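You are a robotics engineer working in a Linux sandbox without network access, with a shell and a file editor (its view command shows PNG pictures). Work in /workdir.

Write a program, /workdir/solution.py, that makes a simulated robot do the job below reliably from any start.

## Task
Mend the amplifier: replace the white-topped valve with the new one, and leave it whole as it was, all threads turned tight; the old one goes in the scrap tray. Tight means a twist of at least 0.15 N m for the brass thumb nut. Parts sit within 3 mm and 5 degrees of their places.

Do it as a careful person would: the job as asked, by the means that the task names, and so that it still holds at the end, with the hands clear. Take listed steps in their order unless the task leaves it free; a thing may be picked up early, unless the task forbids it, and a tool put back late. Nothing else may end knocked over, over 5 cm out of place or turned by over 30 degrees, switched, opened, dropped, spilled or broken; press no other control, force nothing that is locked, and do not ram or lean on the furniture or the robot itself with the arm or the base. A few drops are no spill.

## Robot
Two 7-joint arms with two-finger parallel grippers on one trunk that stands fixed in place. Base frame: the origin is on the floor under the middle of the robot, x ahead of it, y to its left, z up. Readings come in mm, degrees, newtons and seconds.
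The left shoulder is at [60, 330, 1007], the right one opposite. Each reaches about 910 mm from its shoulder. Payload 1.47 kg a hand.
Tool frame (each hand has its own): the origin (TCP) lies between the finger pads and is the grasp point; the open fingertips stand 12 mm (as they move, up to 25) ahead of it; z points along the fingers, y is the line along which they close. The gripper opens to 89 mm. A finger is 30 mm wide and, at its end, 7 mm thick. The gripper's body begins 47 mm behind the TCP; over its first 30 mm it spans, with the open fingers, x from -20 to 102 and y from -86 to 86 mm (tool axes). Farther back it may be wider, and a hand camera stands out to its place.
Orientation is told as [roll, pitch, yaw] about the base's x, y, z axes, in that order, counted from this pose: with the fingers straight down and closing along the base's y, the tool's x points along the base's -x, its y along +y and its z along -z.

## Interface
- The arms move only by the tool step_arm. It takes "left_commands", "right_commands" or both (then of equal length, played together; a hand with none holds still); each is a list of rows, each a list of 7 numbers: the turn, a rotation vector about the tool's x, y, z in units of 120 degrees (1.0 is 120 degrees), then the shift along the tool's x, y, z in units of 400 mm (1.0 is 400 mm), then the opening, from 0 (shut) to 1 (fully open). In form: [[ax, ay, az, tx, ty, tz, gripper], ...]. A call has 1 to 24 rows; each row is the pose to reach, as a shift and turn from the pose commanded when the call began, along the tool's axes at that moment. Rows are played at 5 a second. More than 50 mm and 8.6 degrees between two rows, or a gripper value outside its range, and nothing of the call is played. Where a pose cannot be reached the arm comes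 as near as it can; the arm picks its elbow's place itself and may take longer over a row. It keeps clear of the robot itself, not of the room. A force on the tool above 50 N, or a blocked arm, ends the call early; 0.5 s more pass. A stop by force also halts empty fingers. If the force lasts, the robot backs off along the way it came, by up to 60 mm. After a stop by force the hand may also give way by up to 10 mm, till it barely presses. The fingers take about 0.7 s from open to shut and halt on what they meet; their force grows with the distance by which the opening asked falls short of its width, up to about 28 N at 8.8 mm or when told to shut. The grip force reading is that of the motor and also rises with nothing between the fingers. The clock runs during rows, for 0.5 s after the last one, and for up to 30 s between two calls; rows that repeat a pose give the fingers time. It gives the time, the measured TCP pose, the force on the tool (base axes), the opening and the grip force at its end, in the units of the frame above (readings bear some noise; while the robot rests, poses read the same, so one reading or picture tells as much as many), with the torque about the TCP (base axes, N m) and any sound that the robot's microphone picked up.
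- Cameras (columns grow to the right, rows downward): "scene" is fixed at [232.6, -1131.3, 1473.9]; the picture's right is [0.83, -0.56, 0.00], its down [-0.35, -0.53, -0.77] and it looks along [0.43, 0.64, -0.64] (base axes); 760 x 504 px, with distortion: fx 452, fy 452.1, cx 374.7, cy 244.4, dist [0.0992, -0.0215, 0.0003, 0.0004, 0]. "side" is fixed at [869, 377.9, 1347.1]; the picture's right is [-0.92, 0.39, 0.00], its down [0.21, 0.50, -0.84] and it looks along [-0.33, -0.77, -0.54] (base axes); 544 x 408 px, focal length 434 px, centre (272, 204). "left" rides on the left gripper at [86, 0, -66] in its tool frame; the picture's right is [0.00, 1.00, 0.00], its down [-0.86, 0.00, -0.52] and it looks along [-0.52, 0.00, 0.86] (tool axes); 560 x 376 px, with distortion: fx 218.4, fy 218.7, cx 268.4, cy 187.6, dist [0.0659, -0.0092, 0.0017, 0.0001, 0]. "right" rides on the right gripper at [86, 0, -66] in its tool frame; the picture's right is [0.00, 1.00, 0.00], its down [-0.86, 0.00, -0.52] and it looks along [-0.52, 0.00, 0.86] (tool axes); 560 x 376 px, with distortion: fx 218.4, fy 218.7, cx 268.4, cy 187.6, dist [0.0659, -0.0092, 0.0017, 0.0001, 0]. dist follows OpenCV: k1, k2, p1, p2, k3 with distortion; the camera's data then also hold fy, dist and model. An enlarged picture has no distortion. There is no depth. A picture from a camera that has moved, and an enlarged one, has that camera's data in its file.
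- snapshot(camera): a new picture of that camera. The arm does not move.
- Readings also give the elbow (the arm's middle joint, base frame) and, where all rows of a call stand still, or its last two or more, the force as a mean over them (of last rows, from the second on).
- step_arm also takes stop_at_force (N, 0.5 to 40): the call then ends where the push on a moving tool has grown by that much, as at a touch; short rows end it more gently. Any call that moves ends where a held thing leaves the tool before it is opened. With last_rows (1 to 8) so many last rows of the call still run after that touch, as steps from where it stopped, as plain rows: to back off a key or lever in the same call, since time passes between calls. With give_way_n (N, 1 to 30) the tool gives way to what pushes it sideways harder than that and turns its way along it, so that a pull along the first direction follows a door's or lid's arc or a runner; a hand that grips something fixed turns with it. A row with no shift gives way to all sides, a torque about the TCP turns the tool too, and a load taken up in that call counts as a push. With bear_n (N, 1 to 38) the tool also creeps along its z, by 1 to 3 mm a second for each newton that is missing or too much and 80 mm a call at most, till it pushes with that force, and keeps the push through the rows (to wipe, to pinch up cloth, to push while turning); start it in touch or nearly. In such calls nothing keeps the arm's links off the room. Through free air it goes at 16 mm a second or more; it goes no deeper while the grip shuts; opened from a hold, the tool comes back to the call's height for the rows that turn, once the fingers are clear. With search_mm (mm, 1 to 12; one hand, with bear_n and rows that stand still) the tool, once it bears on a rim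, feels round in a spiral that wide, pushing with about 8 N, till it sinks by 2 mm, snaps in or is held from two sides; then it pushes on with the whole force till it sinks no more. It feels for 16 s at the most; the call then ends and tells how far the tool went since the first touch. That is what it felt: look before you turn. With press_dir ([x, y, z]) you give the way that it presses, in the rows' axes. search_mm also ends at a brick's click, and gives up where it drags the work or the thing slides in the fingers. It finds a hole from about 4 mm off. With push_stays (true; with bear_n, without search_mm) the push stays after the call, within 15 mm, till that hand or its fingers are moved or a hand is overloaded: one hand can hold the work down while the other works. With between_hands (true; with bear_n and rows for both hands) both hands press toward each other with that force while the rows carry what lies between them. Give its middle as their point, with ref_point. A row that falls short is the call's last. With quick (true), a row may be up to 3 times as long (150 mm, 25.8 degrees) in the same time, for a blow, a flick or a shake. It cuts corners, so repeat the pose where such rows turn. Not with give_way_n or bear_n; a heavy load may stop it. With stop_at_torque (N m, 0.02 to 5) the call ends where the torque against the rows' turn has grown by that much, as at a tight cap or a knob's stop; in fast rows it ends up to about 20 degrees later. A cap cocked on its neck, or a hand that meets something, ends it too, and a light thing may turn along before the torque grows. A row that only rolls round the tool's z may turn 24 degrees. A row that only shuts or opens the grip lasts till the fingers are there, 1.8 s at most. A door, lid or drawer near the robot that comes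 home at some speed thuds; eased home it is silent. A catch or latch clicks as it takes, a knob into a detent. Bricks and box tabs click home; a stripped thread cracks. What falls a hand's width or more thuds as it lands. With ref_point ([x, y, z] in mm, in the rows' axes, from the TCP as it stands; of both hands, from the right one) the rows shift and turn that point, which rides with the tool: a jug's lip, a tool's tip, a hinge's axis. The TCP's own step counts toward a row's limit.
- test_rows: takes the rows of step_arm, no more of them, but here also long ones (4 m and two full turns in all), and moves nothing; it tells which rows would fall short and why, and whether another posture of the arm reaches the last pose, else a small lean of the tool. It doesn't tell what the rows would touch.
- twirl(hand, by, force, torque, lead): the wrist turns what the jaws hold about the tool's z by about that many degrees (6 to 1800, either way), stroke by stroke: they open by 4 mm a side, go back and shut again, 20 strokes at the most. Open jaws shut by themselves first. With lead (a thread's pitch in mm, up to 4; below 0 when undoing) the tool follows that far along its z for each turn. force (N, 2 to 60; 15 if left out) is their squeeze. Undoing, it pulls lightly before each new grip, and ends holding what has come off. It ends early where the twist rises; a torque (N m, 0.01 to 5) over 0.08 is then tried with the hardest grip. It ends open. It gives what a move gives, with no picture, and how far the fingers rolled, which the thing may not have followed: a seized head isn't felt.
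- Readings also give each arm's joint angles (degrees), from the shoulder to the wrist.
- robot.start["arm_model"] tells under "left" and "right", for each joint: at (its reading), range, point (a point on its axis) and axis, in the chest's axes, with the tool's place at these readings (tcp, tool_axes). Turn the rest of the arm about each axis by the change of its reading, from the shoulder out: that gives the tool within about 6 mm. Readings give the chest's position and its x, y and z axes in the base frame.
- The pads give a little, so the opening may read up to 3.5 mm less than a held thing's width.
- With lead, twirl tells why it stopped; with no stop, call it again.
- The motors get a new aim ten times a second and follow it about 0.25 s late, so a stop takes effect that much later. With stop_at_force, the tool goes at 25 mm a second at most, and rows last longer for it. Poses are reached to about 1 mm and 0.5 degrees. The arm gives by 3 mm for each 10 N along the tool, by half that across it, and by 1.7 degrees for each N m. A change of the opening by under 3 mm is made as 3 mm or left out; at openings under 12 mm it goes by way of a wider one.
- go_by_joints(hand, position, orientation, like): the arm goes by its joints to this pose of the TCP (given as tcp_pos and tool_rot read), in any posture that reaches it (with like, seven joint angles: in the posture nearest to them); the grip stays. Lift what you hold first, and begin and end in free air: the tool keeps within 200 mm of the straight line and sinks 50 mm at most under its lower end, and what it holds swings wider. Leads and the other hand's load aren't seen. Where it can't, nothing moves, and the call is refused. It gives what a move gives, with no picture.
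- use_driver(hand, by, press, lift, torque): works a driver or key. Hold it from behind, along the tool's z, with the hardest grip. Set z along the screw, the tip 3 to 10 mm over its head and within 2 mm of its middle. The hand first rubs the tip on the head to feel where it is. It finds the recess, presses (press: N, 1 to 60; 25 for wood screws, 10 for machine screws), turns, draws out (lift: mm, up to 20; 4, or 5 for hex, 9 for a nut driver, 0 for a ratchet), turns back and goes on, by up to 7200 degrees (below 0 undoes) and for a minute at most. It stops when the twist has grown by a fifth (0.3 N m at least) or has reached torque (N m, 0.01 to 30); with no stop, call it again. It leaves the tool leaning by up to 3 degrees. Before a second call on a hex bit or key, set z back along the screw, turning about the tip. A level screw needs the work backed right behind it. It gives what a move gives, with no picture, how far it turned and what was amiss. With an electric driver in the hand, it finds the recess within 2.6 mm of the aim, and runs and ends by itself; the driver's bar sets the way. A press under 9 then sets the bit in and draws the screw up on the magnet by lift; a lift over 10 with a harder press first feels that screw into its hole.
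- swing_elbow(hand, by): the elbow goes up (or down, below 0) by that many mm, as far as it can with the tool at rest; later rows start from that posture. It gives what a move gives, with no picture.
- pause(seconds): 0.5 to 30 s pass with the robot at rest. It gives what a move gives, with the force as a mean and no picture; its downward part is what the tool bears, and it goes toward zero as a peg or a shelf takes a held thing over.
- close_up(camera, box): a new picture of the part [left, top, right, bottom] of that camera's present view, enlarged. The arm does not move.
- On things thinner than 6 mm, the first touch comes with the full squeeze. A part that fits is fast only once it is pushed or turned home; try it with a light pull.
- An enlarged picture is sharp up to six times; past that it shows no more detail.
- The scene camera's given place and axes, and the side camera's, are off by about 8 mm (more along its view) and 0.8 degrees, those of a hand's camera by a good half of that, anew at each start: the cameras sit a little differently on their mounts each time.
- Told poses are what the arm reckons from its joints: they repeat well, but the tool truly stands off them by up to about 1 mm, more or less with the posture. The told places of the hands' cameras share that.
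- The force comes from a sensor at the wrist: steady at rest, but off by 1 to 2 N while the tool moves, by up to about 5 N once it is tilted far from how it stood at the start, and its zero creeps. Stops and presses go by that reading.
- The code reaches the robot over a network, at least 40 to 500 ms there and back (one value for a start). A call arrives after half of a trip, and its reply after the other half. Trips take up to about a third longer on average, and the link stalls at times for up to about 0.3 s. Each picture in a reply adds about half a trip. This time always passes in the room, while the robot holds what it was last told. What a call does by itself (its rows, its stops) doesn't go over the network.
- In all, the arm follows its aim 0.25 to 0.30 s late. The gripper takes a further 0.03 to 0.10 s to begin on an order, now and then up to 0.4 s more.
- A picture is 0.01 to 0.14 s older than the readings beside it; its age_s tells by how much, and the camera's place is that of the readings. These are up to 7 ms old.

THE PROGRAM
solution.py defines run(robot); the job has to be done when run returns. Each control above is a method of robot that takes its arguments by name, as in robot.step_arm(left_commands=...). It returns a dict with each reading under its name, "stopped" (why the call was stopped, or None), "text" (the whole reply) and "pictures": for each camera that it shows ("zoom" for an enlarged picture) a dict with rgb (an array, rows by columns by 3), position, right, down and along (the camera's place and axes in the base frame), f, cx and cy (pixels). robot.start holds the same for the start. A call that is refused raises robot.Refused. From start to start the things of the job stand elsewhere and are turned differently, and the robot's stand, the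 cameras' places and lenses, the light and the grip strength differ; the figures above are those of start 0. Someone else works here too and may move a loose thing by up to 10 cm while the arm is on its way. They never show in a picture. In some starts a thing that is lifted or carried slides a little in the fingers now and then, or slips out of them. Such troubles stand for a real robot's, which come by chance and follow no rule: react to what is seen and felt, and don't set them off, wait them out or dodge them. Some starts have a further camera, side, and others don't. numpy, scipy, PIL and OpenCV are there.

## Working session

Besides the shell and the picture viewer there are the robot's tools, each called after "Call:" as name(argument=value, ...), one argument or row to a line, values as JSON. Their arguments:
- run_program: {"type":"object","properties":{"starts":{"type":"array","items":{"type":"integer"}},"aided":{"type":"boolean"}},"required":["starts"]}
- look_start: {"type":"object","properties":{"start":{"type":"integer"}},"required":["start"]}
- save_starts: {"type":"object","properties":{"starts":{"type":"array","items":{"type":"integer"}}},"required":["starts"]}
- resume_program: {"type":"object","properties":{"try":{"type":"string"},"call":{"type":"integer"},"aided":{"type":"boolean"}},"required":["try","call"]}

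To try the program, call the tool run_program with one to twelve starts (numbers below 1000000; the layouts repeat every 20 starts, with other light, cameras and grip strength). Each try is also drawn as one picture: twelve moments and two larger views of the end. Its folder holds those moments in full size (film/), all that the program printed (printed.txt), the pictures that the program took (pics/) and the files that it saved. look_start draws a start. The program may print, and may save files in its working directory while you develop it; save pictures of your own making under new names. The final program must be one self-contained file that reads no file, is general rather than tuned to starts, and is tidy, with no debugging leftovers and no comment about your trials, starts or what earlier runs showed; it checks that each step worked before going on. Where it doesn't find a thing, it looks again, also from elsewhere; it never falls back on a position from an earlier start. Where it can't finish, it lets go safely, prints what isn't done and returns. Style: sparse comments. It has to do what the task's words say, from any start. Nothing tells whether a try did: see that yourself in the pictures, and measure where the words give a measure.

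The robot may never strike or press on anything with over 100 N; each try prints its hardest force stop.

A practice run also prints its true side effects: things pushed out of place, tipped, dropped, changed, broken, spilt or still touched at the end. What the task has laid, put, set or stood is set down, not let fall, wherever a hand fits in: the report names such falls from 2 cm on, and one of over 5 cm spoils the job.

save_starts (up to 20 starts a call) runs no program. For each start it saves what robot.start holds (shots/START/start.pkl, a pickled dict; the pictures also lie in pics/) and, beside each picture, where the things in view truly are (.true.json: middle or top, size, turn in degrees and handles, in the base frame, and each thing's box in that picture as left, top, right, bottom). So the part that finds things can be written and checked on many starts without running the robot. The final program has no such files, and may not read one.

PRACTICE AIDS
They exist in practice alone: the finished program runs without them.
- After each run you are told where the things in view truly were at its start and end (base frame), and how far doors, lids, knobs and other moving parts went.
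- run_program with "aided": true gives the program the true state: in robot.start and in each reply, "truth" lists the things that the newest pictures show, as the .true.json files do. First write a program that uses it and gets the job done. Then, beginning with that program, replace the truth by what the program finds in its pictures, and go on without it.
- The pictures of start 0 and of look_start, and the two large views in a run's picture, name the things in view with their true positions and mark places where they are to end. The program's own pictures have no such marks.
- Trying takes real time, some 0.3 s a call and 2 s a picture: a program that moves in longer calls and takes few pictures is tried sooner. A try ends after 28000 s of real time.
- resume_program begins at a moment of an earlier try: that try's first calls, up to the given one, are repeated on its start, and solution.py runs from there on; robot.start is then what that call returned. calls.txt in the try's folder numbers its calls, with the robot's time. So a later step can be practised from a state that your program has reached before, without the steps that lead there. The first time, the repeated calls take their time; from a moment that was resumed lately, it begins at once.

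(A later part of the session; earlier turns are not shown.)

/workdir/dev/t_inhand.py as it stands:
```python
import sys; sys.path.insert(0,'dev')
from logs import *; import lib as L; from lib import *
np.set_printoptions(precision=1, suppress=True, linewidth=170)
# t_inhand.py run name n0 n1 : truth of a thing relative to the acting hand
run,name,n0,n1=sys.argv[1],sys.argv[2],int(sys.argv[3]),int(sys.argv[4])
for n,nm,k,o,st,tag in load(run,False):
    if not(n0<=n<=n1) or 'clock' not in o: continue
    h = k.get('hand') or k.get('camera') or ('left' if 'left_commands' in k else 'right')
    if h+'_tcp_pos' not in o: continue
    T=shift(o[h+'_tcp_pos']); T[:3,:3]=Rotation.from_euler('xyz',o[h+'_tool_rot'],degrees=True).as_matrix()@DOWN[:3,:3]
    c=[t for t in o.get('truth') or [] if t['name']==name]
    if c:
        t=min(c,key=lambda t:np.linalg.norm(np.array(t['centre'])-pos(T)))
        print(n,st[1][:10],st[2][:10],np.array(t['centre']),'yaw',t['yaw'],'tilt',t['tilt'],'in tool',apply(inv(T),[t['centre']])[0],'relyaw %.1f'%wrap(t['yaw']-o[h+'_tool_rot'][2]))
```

Call:
run_program(
  starts=[1,2,5,8,13,15,18,19],
  aided=true,
)

```text
start 1: the program ran to its end; ended at 394 s after 171 calls; force stops 0; side effects: poweramp nut on the floor; poweramp bar is still touched; picture: runs/020_start1/film.png
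truly, at the start (base frame, mm): valve power amplifier middle [405.0, -480.0, 821.0], turned -141.0 degrees; retaining bar middle [380.0, -448.0, 884.0], turned -141.0 degrees; valve middle [408.0, -426.0, 840.0], turned -141.0 degrees; valve middle [191.0, -714.0, 755.0], turned -137.0 degrees; brass thumb nut middle [444.0, -397.0, 897.0], turned -141.0 degrees; brass thumb nut middle [316.0, -500.0, 897.0], turned -141.0 degrees; white-topped valve middle [352.0, -471.0, 840.0], turned -141.0 degrees; poweramp scrap top [659.0, -165.0, 744.0], turned -133.0 degrees; power amplifier level knob middle [291.0, -453.0, 771.0], turned to 100.0 degrees (shut 0.0, open 270.0); power amplifier presence knob middle [256.0, -482.0, 771.0], turned to 100.0 degrees (shut 0.0, open 270.0); valve holder middle [250.0, -646.0, 752.0], turned -135.0 degrees; amplifier leaflet middle [636.0, -668.0, 873.0], turned -151.0 degrees
truly, at the end (base frame, mm): valve power amplifier middle [405.0, -479.0, 821.0], turned -141.0 degrees; retaining bar middle [688.0, -350.0, 790.0], turned 180.0 degrees; valve middle [408.0, -426.0, 840.0], turned -141.0 degrees; valve middle [191.0, -714.0, 755.0], turned -137.0 degrees; brass thumb nut middle [490.0, -8.0, 6.0], turned 73.0 degrees; brass thumb nut middle [604.0, -352.0, 791.0], turned -84.0 degrees; white-topped valve middle [352.0, -471.0, 840.0], turned -141.0 degrees; poweramp scrap top [659.0, -165.0, 744.0], turned -133.0 degrees; scrap tray middle [659.0, -165.0, 755.0], turned -133.0 degrees; amplifier leaflet middle [636.0, -668.0, 873.0], turned -151.0 degrees; power amplifier level knob middle [291.0, -453.0, 771.0], turned to 100.0 degrees (shut 0.0, open 270.0)
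truly, parts that move: power amplifier level knob turns from 0 (shut) to 270 (open) degrees: 100 at the start, 100 to 100 on the way, 100 at the end; power amplifier presence knob turns from 0 (shut) to 270 (open) degrees: 100 at the start, 100 to 100 on the way, 100 at the end
DROP first nut ([40.0, -82.0, 157.0], 0, -141.0) ([40.0, 83.0, 163.0], 0, -42.0)
DROP second nut ([313.0, -362.0, -734.0], 180, 73.0) ([40.0, 83.0, 163.0], 0, -42.0)
DROP bar ([40.0, 2.0, 144.0], 0, -141.0)
Setback: the bar did not come down on its place
Not done from: bar

start 2: the program ran to its end; ended at 434 s after 195 calls; force stops 0; side effects: none; picture: runs/020_start2/film.png
truly, at the start (base frame, mm): valve power amplifier middle [694.0, -275.0, 821.0], turned -82.0 degrees; retaining bar middle [654.0, -281.0, 884.0], turned -82.0 degrees; valve middle [649.0, -245.0, 840.0], turned -82.0 degrees; valve middle [663.0, -617.0, 761.0], turned 49.0 degrees; brass thumb nut middle [643.0, -199.0, 897.0], turned -82.0 degrees; brass thumb nut middle [665.0, -362.0, 897.0], turned -82.0 degrees; white-topped valve middle [659.0, -316.0, 840.0], turned -82.0 degrees; poweramp scrap top [631.0, 64.0, 744.0], turned -76.0 degrees; power amplifier presence knob middle [618.0, -404.0, 771.0], turned to 100.0 degrees (shut 0.0, open 270.0); power amplifier level knob middle [612.0, -359.0, 771.0], turned to 100.0 degrees (shut 0.0, open 270.0); scrap tray middle [631.0, 64.0, 755.0], turned -76.0 degrees; valve holder middle [626.0, -593.0, 752.0], turned -99.0 degrees
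truly, at the end (base frame, mm): valve power amplifier middle [694.0, -275.0, 821.0], turned -82.0 degrees; retaining bar middle [692.0, -50.0, 746.0], turned 15.0 degrees; valve middle [649.0, -245.0, 840.0], turned -82.0 degrees; valve middle [662.0, -695.0, 755.0], turned 140.0 degrees; brass thumb nut middle [505.0, 31.0, 751.0], turned -54.0 degrees; brass thumb nut middle [742.0, -48.0, 758.0], turned 74.0 degrees; white-topped valve middle [658.0, -291.0, 844.0], turned -65.0 degrees; poweramp scrap top [631.0, 64.0, 744.0], turned -76.0 degrees; power amplifier level knob middle [612.0, -359.0, 771.0], turned to 100.0 degrees (shut 0.0, open 270.0); power amplifier presence knob middle [618.0, -404.0, 771.0], turned to 100.0 degrees (shut 0.0, open 270.0); valve holder middle [626.0, -593.0, 752.0], turned -99.0 degrees; amplifier leaflet middle [970.0, -380.0, 873.0], turned -99.0 degrees; scrap tray middle [631.0, 64.0, 755.0], turned -76.0 degrees
truly, parts that move: power amplifier presence knob turns from 0 (shut) to 270 (open) degrees: 100 at the start, 100 to 100 on the way, 100 at the end; power amplifier level knob turns from 0 (shut) to 270 (open) degrees: 100 at the start, 100 to 100 on the way, 100 at the end
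DROP first nut ([39.0, -81.0, 157.0], 0, -82.0) ([50.0, 52.0, 157.0], 180, -23.0)
DROP second nut ([144.0, -329.0, 11.0], 90, -54.0) ([50.0, 52.0, 157.0], 180, -23.0)
DROP bar ([40.0, 1.0, 144.0], 0, -83.0)
DROP old valve ([37.0, 12.0, 104.0], 32, -65.0)
done, calls 195

start 5: the program ran to its end; ended at 403 s after 193 calls; force stops 0; side effects: poweramp dead on the floor; poweramp dead was dropped, not set down; picture: runs/020_start5/film.png
truly, at the start (base frame, mm): valve power amplifier middle [667.0, -226.0, 821.0], turned -111.0 degrees; retaining bar middle [630.0, -211.0, 884.0], turned -111.0 degrees; valve middle [643.0, -178.0, 840.0], turned -111.0 degrees; valve middle [755.0, -505.0, 755.0], turned 176.0 degrees; brass thumb nut middle [659.0, -135.0, 897.0], turned -111.0 degrees; brass thumb nut middle [600.0, -288.0, 897.0], turned -111.0 degrees; white-topped valve middle [617.0, -245.0, 840.0], turned -111.0 degrees; poweramp scrap top [619.0, 146.0, 744.0], turned -99.0 degrees
truly, at the end (base frame, mm): valve power amplifier middle [667.0, -226.0, 821.0], turned -111.0 degrees; retaining bar middle [630.0, -691.0, 746.0], turned 90.0 degrees; valve middle [643.0, -178.0, 840.0], turned -111.0 degrees; valve middle [755.0, -505.0, 755.0], turned 176.0 degrees; brass thumb nut middle [563.0, 67.0, 751.0], turned 163.0 degrees; brass thumb nut middle [564.0, -85.0, 746.0], turned -95.0 degrees; white-topped valve middle [221.0, -129.0, 46.0], turned -162.0 degrees; poweramp scrap top [619.0, 146.0, 744.0], turned -99.0 degrees; power amplifier level knob middle [555.0, -260.0, 771.0], turned to 100.0 degrees (shut 0.0, open 270.0); power amplifier presence knob middle [539.0, -302.0, 771.0], turned to 100.0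 degrees (shut 0.0, open 270.0); valve holder middle [642.0, -470.0, 752.0], turned -81.0 degrees; amplifier leaflet middle [959.0, -296.0, 873.0], turned -89.0 degrees
truly, parts that move: power amplifier level knob turns from 0 (shut) to 270 (open) degrees: 100 at the start, 100 to 100 on the way, 100 at the end; power amplifier presence knob turns from 0 (shut) to 270 (open) degrees: 100 at the start, 100 to 100 on the way, 100 at the end
DROP first nut ([39.0, -82.0, 157.0], 0, -111.0) ([55.0, 51.0, 157.0], 180, -51.0)
DROP second nut ([201.0, -236.0, 11.0], 90, 163.0) ([55.0, 51.0, 157.0], 180, -51.0)
DROP bar ([40.0, -1.0, 144.0], 0, -111.0)
DROP old valve ([451.0, 69.0, -694.0], 155, -162.0)
done, calls 193

start 8: the program ran to its end; ended at 364 s after 173 calls; force stops 0; side effects: poweramp bar is still touched; picture: runs/020_start8/film.png
truly, at the start (base frame, mm): valve power amplifier middle [672.0, -141.0, 821.0], turned -110.0 degrees; retaining bar middle [634.0, -127.0, 884.0], turned -110.0 degrees; valve middle [647.0, -93.0, 840.0], turned -110.0 degrees; valve middle [528.0, -462.0, 755.0], turned 44.0 degrees; brass thumb nut middle [662.0, -50.0, 897.0], turned -110.0 degrees; brass thumb nut middle [607.0, -204.0, 897.0], turned -110.0 degrees; white-topped valve middle [622.0, -161.0, 840.0], turned -110.0 degrees; poweramp scrap top [656.0, 310.0, 744.0], turned -69.0 degrees; power amplifier presence knob middle [546.0, -220.0, 771.0], turned to 100.0 degrees (shut 0.0, open 270.0); power amplifier level knob middle [561.0, -177.0, 771.0], turned to 100.0 degrees (shut 0.0, open 270.0); valve holder middle [617.0, -373.0, 752.0], turned -83.0 degrees
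truly, at the end (base frame, mm): valve power amplifier middle [672.0, -141.0, 821.0], turned -110.0 degrees; retaining bar middle [730.0, -490.0, 791.0], turned -149.0 degrees; valve middle [647.0, -93.0, 840.0], turned -110.0 degrees; valve middle [528.0, -462.0, 755.0], turned 44.0 degrees; brass thumb nut middle [626.0, 68.0, 746.0], turned 116.0 degrees; brass thumb nut middle [657.0, -533.0, 791.0], turned 54.0 degrees; white-topped valve middle [622.0, -161.0, 840.0], turned -110.0 degrees; poweramp scrap top [656.0, 310.0, 744.0], turned -69.0 degrees; green mini plug middle [794.0, -532.0, 754.0], turned -90.0 degrees; green mini plug middle [794.0, -568.0, 754.0], turned -90.0 degrees; yellow mini plug middle [794.0, -602.0, 754.0], turned -90.0 degrees; yellow mini plug middle [794.0, -638.0, 754.0], turned -90.0 degrees; valve holder middle [617.0, -373.0, 752.0], turned -83.0 degrees; green synth cable middle [905.0, -550.0, 751.0]; red mini plug middle [794.0, -672.0, 754.0], turned -90.0 degrees; yellow synth cable middle [905.0, -620.0, 751.0]
truly, parts that move: power amplifier presence knob turns from 0 (shut) to 270 (open) degrees: 100 at the start, 100 to 100 on the way, 100 at the end; power amplifier level knob turns from 0 (shut) to 270 (open) degrees: 100 at the start, 100 to 100 on the way, 100 at the end
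DROP first nut ([40.0, -82.0, 157.0], 0, -110.0) ([40.0, 82.0, 163.0], 0, 94.0)
DROP second nut ([114.0, -181.0, 6.0], 0, 116.0) ([40.0, 82.0, 163.0], 0, 94.0)
DROP bar ([40.0, -1.0, 144.0], 0, -110.0)
Setback: the bar did not come down on its place
Not done from: bar

start 13: the program ran to its end; ended at 174 s after 77 calls; force stops 0; side effects: none; picture: runs/020_start13/film.png
truly, at the start (base frame, mm): valve power amplifier middle [702.0, -179.0, 821.0], turned -90.0 degrees; retaining bar middle [662.0, -179.0, 884.0], turned -90.0 degrees; valve middle [661.0, -143.0, 840.0], turned -90.0 degrees; valve middle [792.0, -463.0, 755.0], turned 130.0 degrees; brass thumb nut middle [661.0, -97.0, 897.0], turned -90.0 degrees; brass thumb nut middle [662.0, -261.0, 897.0], turned -90.0 degrees; white-topped valve middle [662.0, -215.0, 840.0], turned -90.0 degrees; poweramp scrap top [700.0, 252.0, 744.0], turned -93.0 degrees
truly, at the end (base frame, mm): valve power amplifier middle [702.0, -179.0, 821.0], turned -90.0 degrees; retaining bar middle [662.0, -179.0, 884.0], turned -90.0 degrees; valve middle [661.0, -143.0, 840.0], turned -90.0 degrees; valve middle [792.0, -463.0, 755.0], turned 130.0 degrees; brass thumb nut middle [661.0, -97.0, 897.0], turned -90.0 degrees; brass thumb nut middle [671.0, -267.0, 902.0], turned -140.0 degrees; white-topped valve middle [662.0, -215.0, 840.0], turned -90.0 degrees; poweramp scrap top [700.0, 252.0, 744.0], turned -93.0 degrees; power amplifier level knob middle [610.0, -251.0, 771.0], turned to 100.0 degrees (shut 0.0, open 270.0); power amplifier presence knob middle [610.0, -296.0, 771.0], turned to 100.0 degrees (shut 0.0, open 270.0); valve holder middle [725.0, -389.0, 752.0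], turned -84.0 degrees; amplifier leaflet middle [1027.0, -132.0, 873.0], turned -95.0 degrees; green mini plug middle [894.0, -532.0, 754.0], turned -90.0 degrees
truly, parts that move: power amplifier level knob turns from 0 (shut) to 270 (open) degrees: 100 at the start, 100 to 100 on the way, 100 at the end; power amplifier presence knob turns from 0 (shut) to 270 (open) degrees: 100 at the start, 100 to 100 on the way, 100 at the end
Setback: the fingers missed the first nut
Not done from: n1

start 15: the program ran to its end; ended at 456 s after 194 calls; force stops 0; side effects: none; picture: runs/020_start15/film.png
truly, at the start (base frame, mm): valve power amplifier middle [693.0, -189.0, 821.0], turned -58.0 degrees; retaining bar middle [659.0, -210.0, 884.0], turned -58.0 degrees; valve middle [640.0, -179.0, 840.0], turned -58.0 degrees; valve middle [644.0, -405.0, 755.0], turned -93.0 degrees; brass thumb nut middle [616.0, -140.0, 897.0], turned -58.0 degrees; brass thumb nut middle [702.0, -280.0, 897.0], turned -58.0 degrees; white-topped valve middle [677.0, -240.0, 840.0], turned -58.0 degrees; poweramp scrap top [654.0, 204.0, 744.0], turned -118.0 degrees
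truly, at the end (base frame, mm): valve power amplifier middle [693.0, -189.0, 821.0], turned -58.0 degrees; retaining bar middle [590.0, -750.0, 746.0], turned -90.0 degrees; valve middle [640.0, -179.0, 840.0], turned -58.0 degrees; valve middle [644.0, -405.0, 755.0], turned -93.0 degrees; brass thumb nut middle [725.0, 169.0, 751.0], turned -98.0 degrees; brass thumb nut middle [735.0, -257.0, 801.0], turned 106.0 degrees; white-topped valve middle [717.0, -223.0, 830.0], turned -51.0 degrees; poweramp scrap top [654.0, 204.0, 744.0], turned -118.0 degrees; power amplifier level knob middle [652.0, -298.0, 771.0], turned to 100.0 degrees (shut 0.0, open 270.0); power amplifier presence knob middle [675.0, -337.0, 771.0], turned to 100.0 degrees (shut 0.0, open 270.0); valve holder middle [626.0, -526.0, 752.0], turned -75.0 degrees; amplifier leaflet middle [968.0, -253.0, 873.0], turned -87.0 degrees
truly, parts that move: power amplifier level knob turns from 0 (shut) to 270 (open) degrees: 100 at the start, 100 to 100 on the way, 100 at the end; power amplifier presence knob turns from 0 (shut) to 270 (open) degrees: 100 at the start, 100 to 100 on the way, 100 at the end
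DROP first nut ([40.0, -82.0, 157.0], 0, -58.0) ([-1.0, 80.0, 61.0], 90, 106.0)
DROP second nut ([40.0, -82.0, 163.0], 0, 144.0) ([-1.0, 80.0, 61.0], 90, 106.0)
DROP bar ([40.0, 1.0, 144.0], 0, -58.0)
DROP old valve ([-3.0, 42.0, 90.0], 61, -51.0)
done, calls 194

start 18: the program ran to its end; ended at 398 s after 190 calls; force stops 0; side effects: none; picture: runs/020_start18/film.png
truly, at the start (base frame, mm): valve power amplifier middle [666.0, -101.0, 821.0], turned -76.0 degrees; retaining bar middle [628.0, -111.0, 884.0], turned -76.0 degrees; valve middle [619.0, -76.0, 840.0], turned -76.0 degrees; valve middle [745.0, -479.0, 755.0], turned 158.0 degrees; brass thumb nut middle [607.0, -32.0, 897.0], turned -76.0 degrees; brass thumb nut middle [648.0, -191.0, 897.0], turned -76.0 degrees; white-topped valve middle [637.0, -146.0, 840.0], turned -76.0 degrees; poweramp scrap top [595.0, 220.0, 744.0], turned -104.0 degrees
truly, at the end (base frame, mm): valve power amplifier middle [666.0, -101.0, 821.0], turned -76.0 degrees; retaining bar middle [650.0, -688.0, 746.0], turned 90.0 degrees; valve middle [619.0, -76.0, 840.0], turned -76.0 degrees; valve middle [745.0, -479.0, 755.0], turned 158.0 degrees; brass thumb nut middle [654.0, -773.0, 758.0], turned -112.0 degrees; brass thumb nut middle [660.0, -636.0, 758.0], turned 152.0 degrees; white-topped valve middle [633.0, -120.0, 844.0], turned -57.0 degrees; poweramp scrap top [595.0, 220.0, 744.0], turned -104.0 degrees; power amplifier level knob middle [595.0, -194.0, 771.0], turned to 100.0 degrees (shut 0.0, open 270.0); power amplifier presence knob middle [606.0, -237.0, 771.0], turned to 100.0 degrees (shut 0.0, open 270.0); valve holder middle [627.0, -459.0, 752.0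], turned -94.0 degrees; amplifier leaflet middle [972.0, -290.0, 873.0], turned -85.0 degrees; scrap tray middle [595.0, 220.0, 755.0], turned -104.0 degrees
truly, parts that move: power amplifier level knob turns from 0 (shut) to 270 (open) degrees: 100 at the start, 100 to 100 on the way, 100 at the end; power amplifier presence knob turns from 0 (shut) to 270 (open) degrees: 100 at the start, 100 to 100 on the way, 100 at the end
DROP first nut ([41.0, -83.0, 157.0], 0, -76.0) ([52.0, 53.0, 157.0], 180, -18.0)
DROP second nut ([41.0, -83.0, 163.0], 0, 80.0) ([52.0, 53.0, 157.0], 180, -18.0)
DROP bar ([41.0, -0.0, 144.0], 0, -76.0)
DROP old valve ([38.0, 9.0, 104.0], 33, -57.0)
done, calls 190

start 19: the program ran to its end; ended at 343 s after 160 calls; force stops 0; side effects: poweramp nut on the floor; picture: runs/020_start19/film.png
truly, at the start (base frame, mm): valve power amplifier middle [688.0, -93.0, 821.0], turned -80.0 degrees; retaining bar middle [649.0, -100.0, 884.0], turned -80.0 degrees; valve middle [643.0, -65.0, 840.0], turned -80.0 degrees; valve middle [728.0, -374.0, 755.0], turned -178.0 degrees; brass thumb nut middle [635.0, -19.0, 897.0], turned -80.0 degrees; brass thumb nut middle [663.0, -181.0, 897.0], turned -80.0 degrees; white-topped valve middle [655.0, -135.0, 840.0], turned -80.0 degrees; poweramp scrap top [655.0, 300.0, 744.0], turned -101.0 degrees; power amplifier level knob middle [610.0, -180.0, 771.0], turned to 100.0 degrees (shut 0.0, open 270.0); power amplifier presence knob middle [618.0, -224.0, 771.0], turned to 100.0 degrees (shut 0.0, open 270.0)
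truly, at the end (base frame, mm): valve power amplifier middle [688.0, -93.0, 821.0], turned -80.0 degrees; retaining bar middle [655.0, -99.0, 890.0], turned -85.0 degrees; valve middle [643.0, -65.0, 840.0], turned -80.0 degrees; valve middle [728.0, -374.0, 755.0], turned -178.0 degrees; brass thumb nut middle [232.0, -77.0, 6.0], turned -71.0 degrees; brass thumb nut middle [862.0, -383.0, 751.0], turned 132.0 degrees; white-topped valve middle [655.0, -135.0, 840.0], turned -80.0 degrees; poweramp scrap top [655.0, 300.0, 744.0], turned -101.0 degrees; power amplifier level knob middle [610.0, -180.0, 771.0], turned to 100.0 degrees (shut 0.0, open 270.0); power amplifier presence knob middle [618.0, -224.0, 771.0], turned to 100.0 degrees (shut 0.0, open 270.0); valve holder middle [625.0, -377.0, 752.0], turned -111.0 degrees
truly, parts that move: power amplifier level knob turns from 0 (shut) to 270 (open) degrees: 100 at the start, 100 to 100 on the way, 100 at the end; power amplifier presence knob turns from 0 (shut) to 270 (open) degrees: 100 at the start, 100 to 100 on the way, 100 at the end
DROP first nut ([40.0, -83.0, 157.0], 0, -80.0) ([-122.0, 315.0, 11.0], 90, 132.0)
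DROP second nut ([447.0, -94.0, -734.0], 180, -71.0) ([-122.0, 315.0, 11.0], 90, 132.0)
DROP bar ([34.0, -0.0, 150.0], 23, -85.0)
Setback: bar askew
Not done from: bar
```

```bash
cd /workdir; grep -A6 "^# wrench" runs/020_start13/trace.txt | cut -c1-200 | head -9; tail -22 runs/020_start13/trace.txt | sed -E 's/step_ . //' | cut -c1-190; python dev/t_inhand.py 020_start13 "brass thumb nut" 55 77 | cut -c1-110; grep -h "fit .* nut reach 7" runs/020*/trace.txt | cut -c1-100
```

```text
# wrench right lean 0 40.0 332.0 0.3s
34 74 go_by l travel<park<use<take<grasp<nut [349.5 330.2 1147.8] [0.2 0.3 179.8] F [0.2 0.1 0.0] T [-0.01 0.04 0.0] o 88.8  
35 78 go_by r travel<take<grasp<nut<<lambda> [661.0 -260.7 960.8] [0.2 -0.1 39.5] F [0.6 -0.1 -0.5] T [0.01 0.11 0.0] o 88.8  
36 80 step_ r set_jaws<take<grasp<nut<<lambda> [661.3 -261.5 961.3] [0.1 -0.1 39.7] F [-0.1 -0.1 0.0] T [0.0 -0.01 0.0] o 33.6  
# fit first nut reach 7 sup 0.89 moved [0.7 0.4 0. ] err [-0.   0.3 -0.5] yaw -50.3/-90.0 tilt 0.0/0 0.1s
38 82 step_ r glide<take<grasp<nut<<lambda> [662.0 -260.9 956.3] [0.2 -0.1 39.7] F [0.2 0.0 0.0] T [-0.01 0.04 -0.01] o 33.6  
39 84 step_ r glide<take<grasp<nut<<lambda> [662.1 -260.8 916.1] [0.1 -0.1 39.7] F [0.4 -0.1 -0.4] T [0.0 0.08 0.0] o 33.6 {'_force': 6} 
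57 130 twist<undo<nut<<lambda> [662.1 -261.7 920.6] [-0.2 -0.2 -28.0] F [-1.0 -2.6 -0.6] T [-0.04 0.08 -0.03] o 23.5  
58 131 twist<regrip<undo<nut<<lambda> [662.0 -260.3 920.4] [0.0 0.3 -28.4] F [0.6 0.0 -0.1] T [0.0 0.1 0.0] o 34.4  
59 135 twist<regrip<undo<nut<<lambda> [661.9 -260.2 920.6] [0.2 0.0 39.5] F [0.6 -0.7 -0.5] T [0.1 0.1 -0.01] o 34.4  
60 136 set_jaws<regrip<undo<nut<<lambda> [662.4 -260.8 920.3] [0.1 0.1 39.5] F [2.6 -1.0 -0.1] T [-0.05 0.09 -0.02] o 23.5  
61 140 twist<undo<nut<<lambda> [662.6 -262.1 921.0] [-0.1 0.0 -28.0] F [-0.7 -1.7 0.1] T [-0.08 0.07 -0.01] o 23.5  
62 141 twist<regrip<undo<nut<<lambda> [661.8 -260.5 921.6] [-0.1 0.1 -28.4] F [0.5 -0.1 -0.3] T [0.0 0.08 0.0] o 33.6  
63 145 twist<regrip<undo<nut<<lambda> [662.0 -261.2 921.1] [0.0 0.0 39.5] F [0.3 0.1 -0.4] T [-0.02 0.05 -0.01] o 33.6  
64 146 set_jaws<regrip<undo<nut<<lambda> [662.4 -261.0 921.1] [0.0 0.0 39.7] F [2.1 -0.9 -0.3] T [-0.02 0.13 -0.03] o 23.9  
65 150 twist<undo<nut<<lambda> [662.4 -262.0 921.7] [-0.2 -0.2 -28.1] F [-0.1 -2.5 -0.1] T [0.01 0.12 0.01] o 23.9  
66 151 undo<nut<<lambda> [662.4 -262.0 921.7] [-0.1 -0.2 -28.1] F [2.3 -2.4 -0.3] T [0.02 0.11 0.02] o 23.9 {'_force': 4} stopped in row 3 (right hand): force
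67 153 twist<regrip<undo<nut<<lambda> [661.7 -259.6 923.1] [0.1 0.2 -28.4] F [0.4 -0.1 -0.3] T [0.0 0.07 0.01] o 33.6  
68 156 twist<regrip<undo<nut<<lambda> [662.0 -259.7 922.7] [0.0 -0.2 39.4] F [0.7 0.0 -0.3] T [0.0 0.12 0.01] o 33.6  
69 158 set_jaws<regrip<undo<nut<<lambda> [662.8 -260.6 922.9] [0.3 -0.3 39.6] F [3.2 -1.3 -0.3] T [-0.03 0.05 -0.03] o 23.9  
70 161 twist<undo<nut<<lambda> [662.7 -262.1 923.1] [0.0 -0.1 -28.2] F [3.2 -3.6 0.1] T [-0.09 -0.06 0.0] o 23.9  
71 163 undo<nut<<lambda> [662.2 -260.9 927.4] [0.0 -0.1 -28.1] F [1.7 -1.0 2.1] T [-0.02 0.06 0.0] o 23.9 {'_force': 4} stopped in row 4 (right hand): force
72 164 twist<regrip<undo<nut<<lambda> [661.7 -258.9 920.8] [0.0 0.2 -28.7] F [0.6 0.2 -0.2] T [-0.03 0.1 0.0] o 33.6  
73 168 twist<regrip<undo<nut<<lambda> [661.7 -259.8 921.3] [0.2 -0.1 39.1] F [2.7 -1.6 -0.7] T [-0.03 0.04 0.0] o 34.0  
74 169 glide<regrip<undo<nut<<lambda> [661.7 -260.0 922.3] [0.1 -0.1 39.9] F [1.0 -1.0 -0.7] T [-0.01 0.06 0.0] o 34.0  
75 171 set_jaws<regrip<undo<nut<<lambda> [666.3 -268.1 926.8] [-0.7 -0.3 39.5] F [7.4 -8.5 2.8] T [-0.24 -0.09 0.0] o 13.7  
# SETBACK the fingers missed the first nut
76 173 set_jaws<recover [666.4 -268.3 926.7] [-0.8 -0.3 39.5] F [0.6 0.1 -0.1] T [-0.02 0.1 -0.01] o 33.6  
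77 174 glide<recover [662.0 -260.1 953.0] [0.2 -0.2 40.0] F [0.6 -0.3 -0.2] T [0.04 0.1 0.0] o 33.6  
55 twist regrip [ 662. -261.  900.] yaw -5.0 tilt 0 in tool [ 0.5  0.1 20. ] relyaw -44.6
56 set_jaws regrip [ 662. -261.  900.] yaw -5.0 tilt 0 in tool [-0.   0.2 20.1] relyaw -44.5
57 twist undo [ 662. -261.  901.] yaw -73.0 tilt 0 in tool [ 0.5  0.6 19.6] relyaw -45.0
58 twist regrip [ 662. -261.  901.] yaw -73.0 tilt 0 in tool [-0.4 -0.6 19.4] relyaw -44.6
59 twist regrip [ 662. -261.  901.] yaw -73.0 tilt 0 in tool [ 0.4 -0.7 19.6] relyaw -112.5
60 set_jaws regrip [ 662. -261.  901.] yaw -73.0 tilt 0 in tool [ 0.4  0.1 19.3] relyaw -112.5
61 twist undo [ 662. -261.  902.] yaw -142.0 tilt 0 in tool [ 1.   0.7 19. ] relyaw -114.0
62 twist regrip [ 662. -261.  902.] yaw -142.0 tilt 0 in tool [-0.4 -0.3 19.6] relyaw -113.6
63 twist regrip [ 662. -261.  902.] yaw -142.0 tilt 0 in tool [-0.1  0.2 19.1] relyaw 178.5
64 set_jaws regrip [ 662. -261.  902.] yaw -142.0 tilt 0 in tool [ 0.3  0.3 19.1] relyaw 178.3
65 twist undo [ 662. -261.  902.] yaw 150.0 tilt 0 in tool [ 0.9  0.8 19.7] relyaw 178.1
66 line undo [ 662. -261.  902.] yaw 150.0 tilt 0 in tool [ 0.9  0.7 19.7] relyaw 178.1
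67 twist regrip [ 662. -261.  902.] yaw 150.0 tilt 0 in tool [-1.  -1.1 21.1] relyaw 178.4
68 twist regrip [ 662. -261.  902.] yaw 150.0 tilt 0 in tool [ 0.9 -1.  20.7] relyaw 110.6
69 set_jaws regrip [ 662. -261.  902.] yaw 150.0 tilt 0 in tool [ 1.   0.1 20.9] relyaw 110.4
70 twist undo [ 661. -261.  903.] yaw 82.0 tilt 0 in tool [ 2.1  0.2 20.1] relyaw 110.2
71 line undo [ 661. -260.  907.] yaw 82.0 tilt 0 in tool [ 1.5  0.2 20.4] relyaw 110.1
72 twist regrip [ 657. -250.  902.] yaw 10.0 tilt 90 in tool [ 8.3  5.5 18.8] relyaw 38.7
73 twist regrip [ 671. -265.  902.] yaw -140.0 tilt 89 in tool [ -3.9 -10.   19.3] relyaw -179.1
74 line glide [ 671. -265.  902.] yaw -136.0 tilt 87 in tool [-3.9 -9.8 20.3] relyaw -175.9
75 set_jaws regrip [ 670. -266.  902.] yaw -129.0 tilt 82 in tool [-4.1 -0.4 24.8] relyaw -168.5
76 set_jaws recover [ 671. -267.  902.] yaw -140.0 tilt 90 in tool [-4.2 -1.6 24.7] relyaw -179.5
77 line glide [ 671. -267.  902.] yaw -140.0 tilt 90 in tool [ -2.3 -11.2  51. ] relyaw -180.0
# fit first nut reach 7 sup 0.92 moved [ 1.  -0.2  0. ] err [ 1.8 -0.  -0.5] yaw -89.0/-141.0 tilt 0
# fit second nut reach 7 sup 0.76 moved [0.4 0.6 0. ] err [ 0.8  1.  -0.5] yaw -65.0/-141.0 tilt 0.0
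# fit first nut reach 7 sup 0.89 moved [0.7 0.4 0. ] err [-0.   0.3 -0.5] yaw -50.3/-90.0 tilt 0.0/0
# fit first nut reach 7 sup 0.91 moved [1.2 0.8 0. ] err [ 0.4  1.1 -0.5] yaw -50.7/-58.0 tilt 0.0/0
# fit second nut reach 7 sup 0.73 moved [0.2 0.4 0. ] err [ 0.2  0.9 -0.5] yaw -38.7/-58.0 tilt 0.0/
# fit first nut reach 7 sup 0.89 moved [-0.2  0.6  0. ] err [ 1.3  0.4 -0.5] yaw -43.3/-76.0 tilt 0.
# fit second nut reach 7 sup 0.75 moved [0.8 1.2 0. ] err [ 1.9  0.7 -0.5] yaw -27.3/-76.0 tilt 0.0/
# fit first nut reach 7 sup 0.79 moved [0.3 0.5 0. ] err [ 0.5  0.3 -0.5] yaw -44.2/-80.0 tilt 0.0/0
# fit second nut reach 7 sup 0.80 moved [-0.6  0.6  0. ] err [-0.1 -0.1 -0.5] yaw -28.2/-80.0 tilt 0
# fit first nut reach 7 sup 0.91 moved [0.4 0.5 0. ] err [ 0.6  1.6 -0.5] yaw -58.0/-82.0 tilt 0.0/0
# fit second nut reach 7 sup 0.84 moved [1.  0.6 0. ] err [ 0.3  1.  -0.5] yaw -46.0/-82.0 tilt 0.0/
# fit first nut reach 7 sup 0.82 moved [0.1 0.9 0. ] err [ 0.4  1.3 -0.5] yaw -50.9/-111.0 tilt 0.0/
# fit second nut reach 7 sup 0.73 moved [0.3 0.6 0. ] err [-0.1  1.2 -0.5] yaw -38.9/-111.0 tilt 0.0
# fit first nut reach 7 sup 0.82 moved [0.8 0.7 0. ] err [ 0.3  0.4 -0.5] yaw -45.8/-110.0 tilt 0.0/
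# fit second nut reach 7 sup 0.80 moved [0.8 1.2 0. ] err [ 0.8  1.2 -0.5] yaw -33.8/-110.0 tilt 0.0
```

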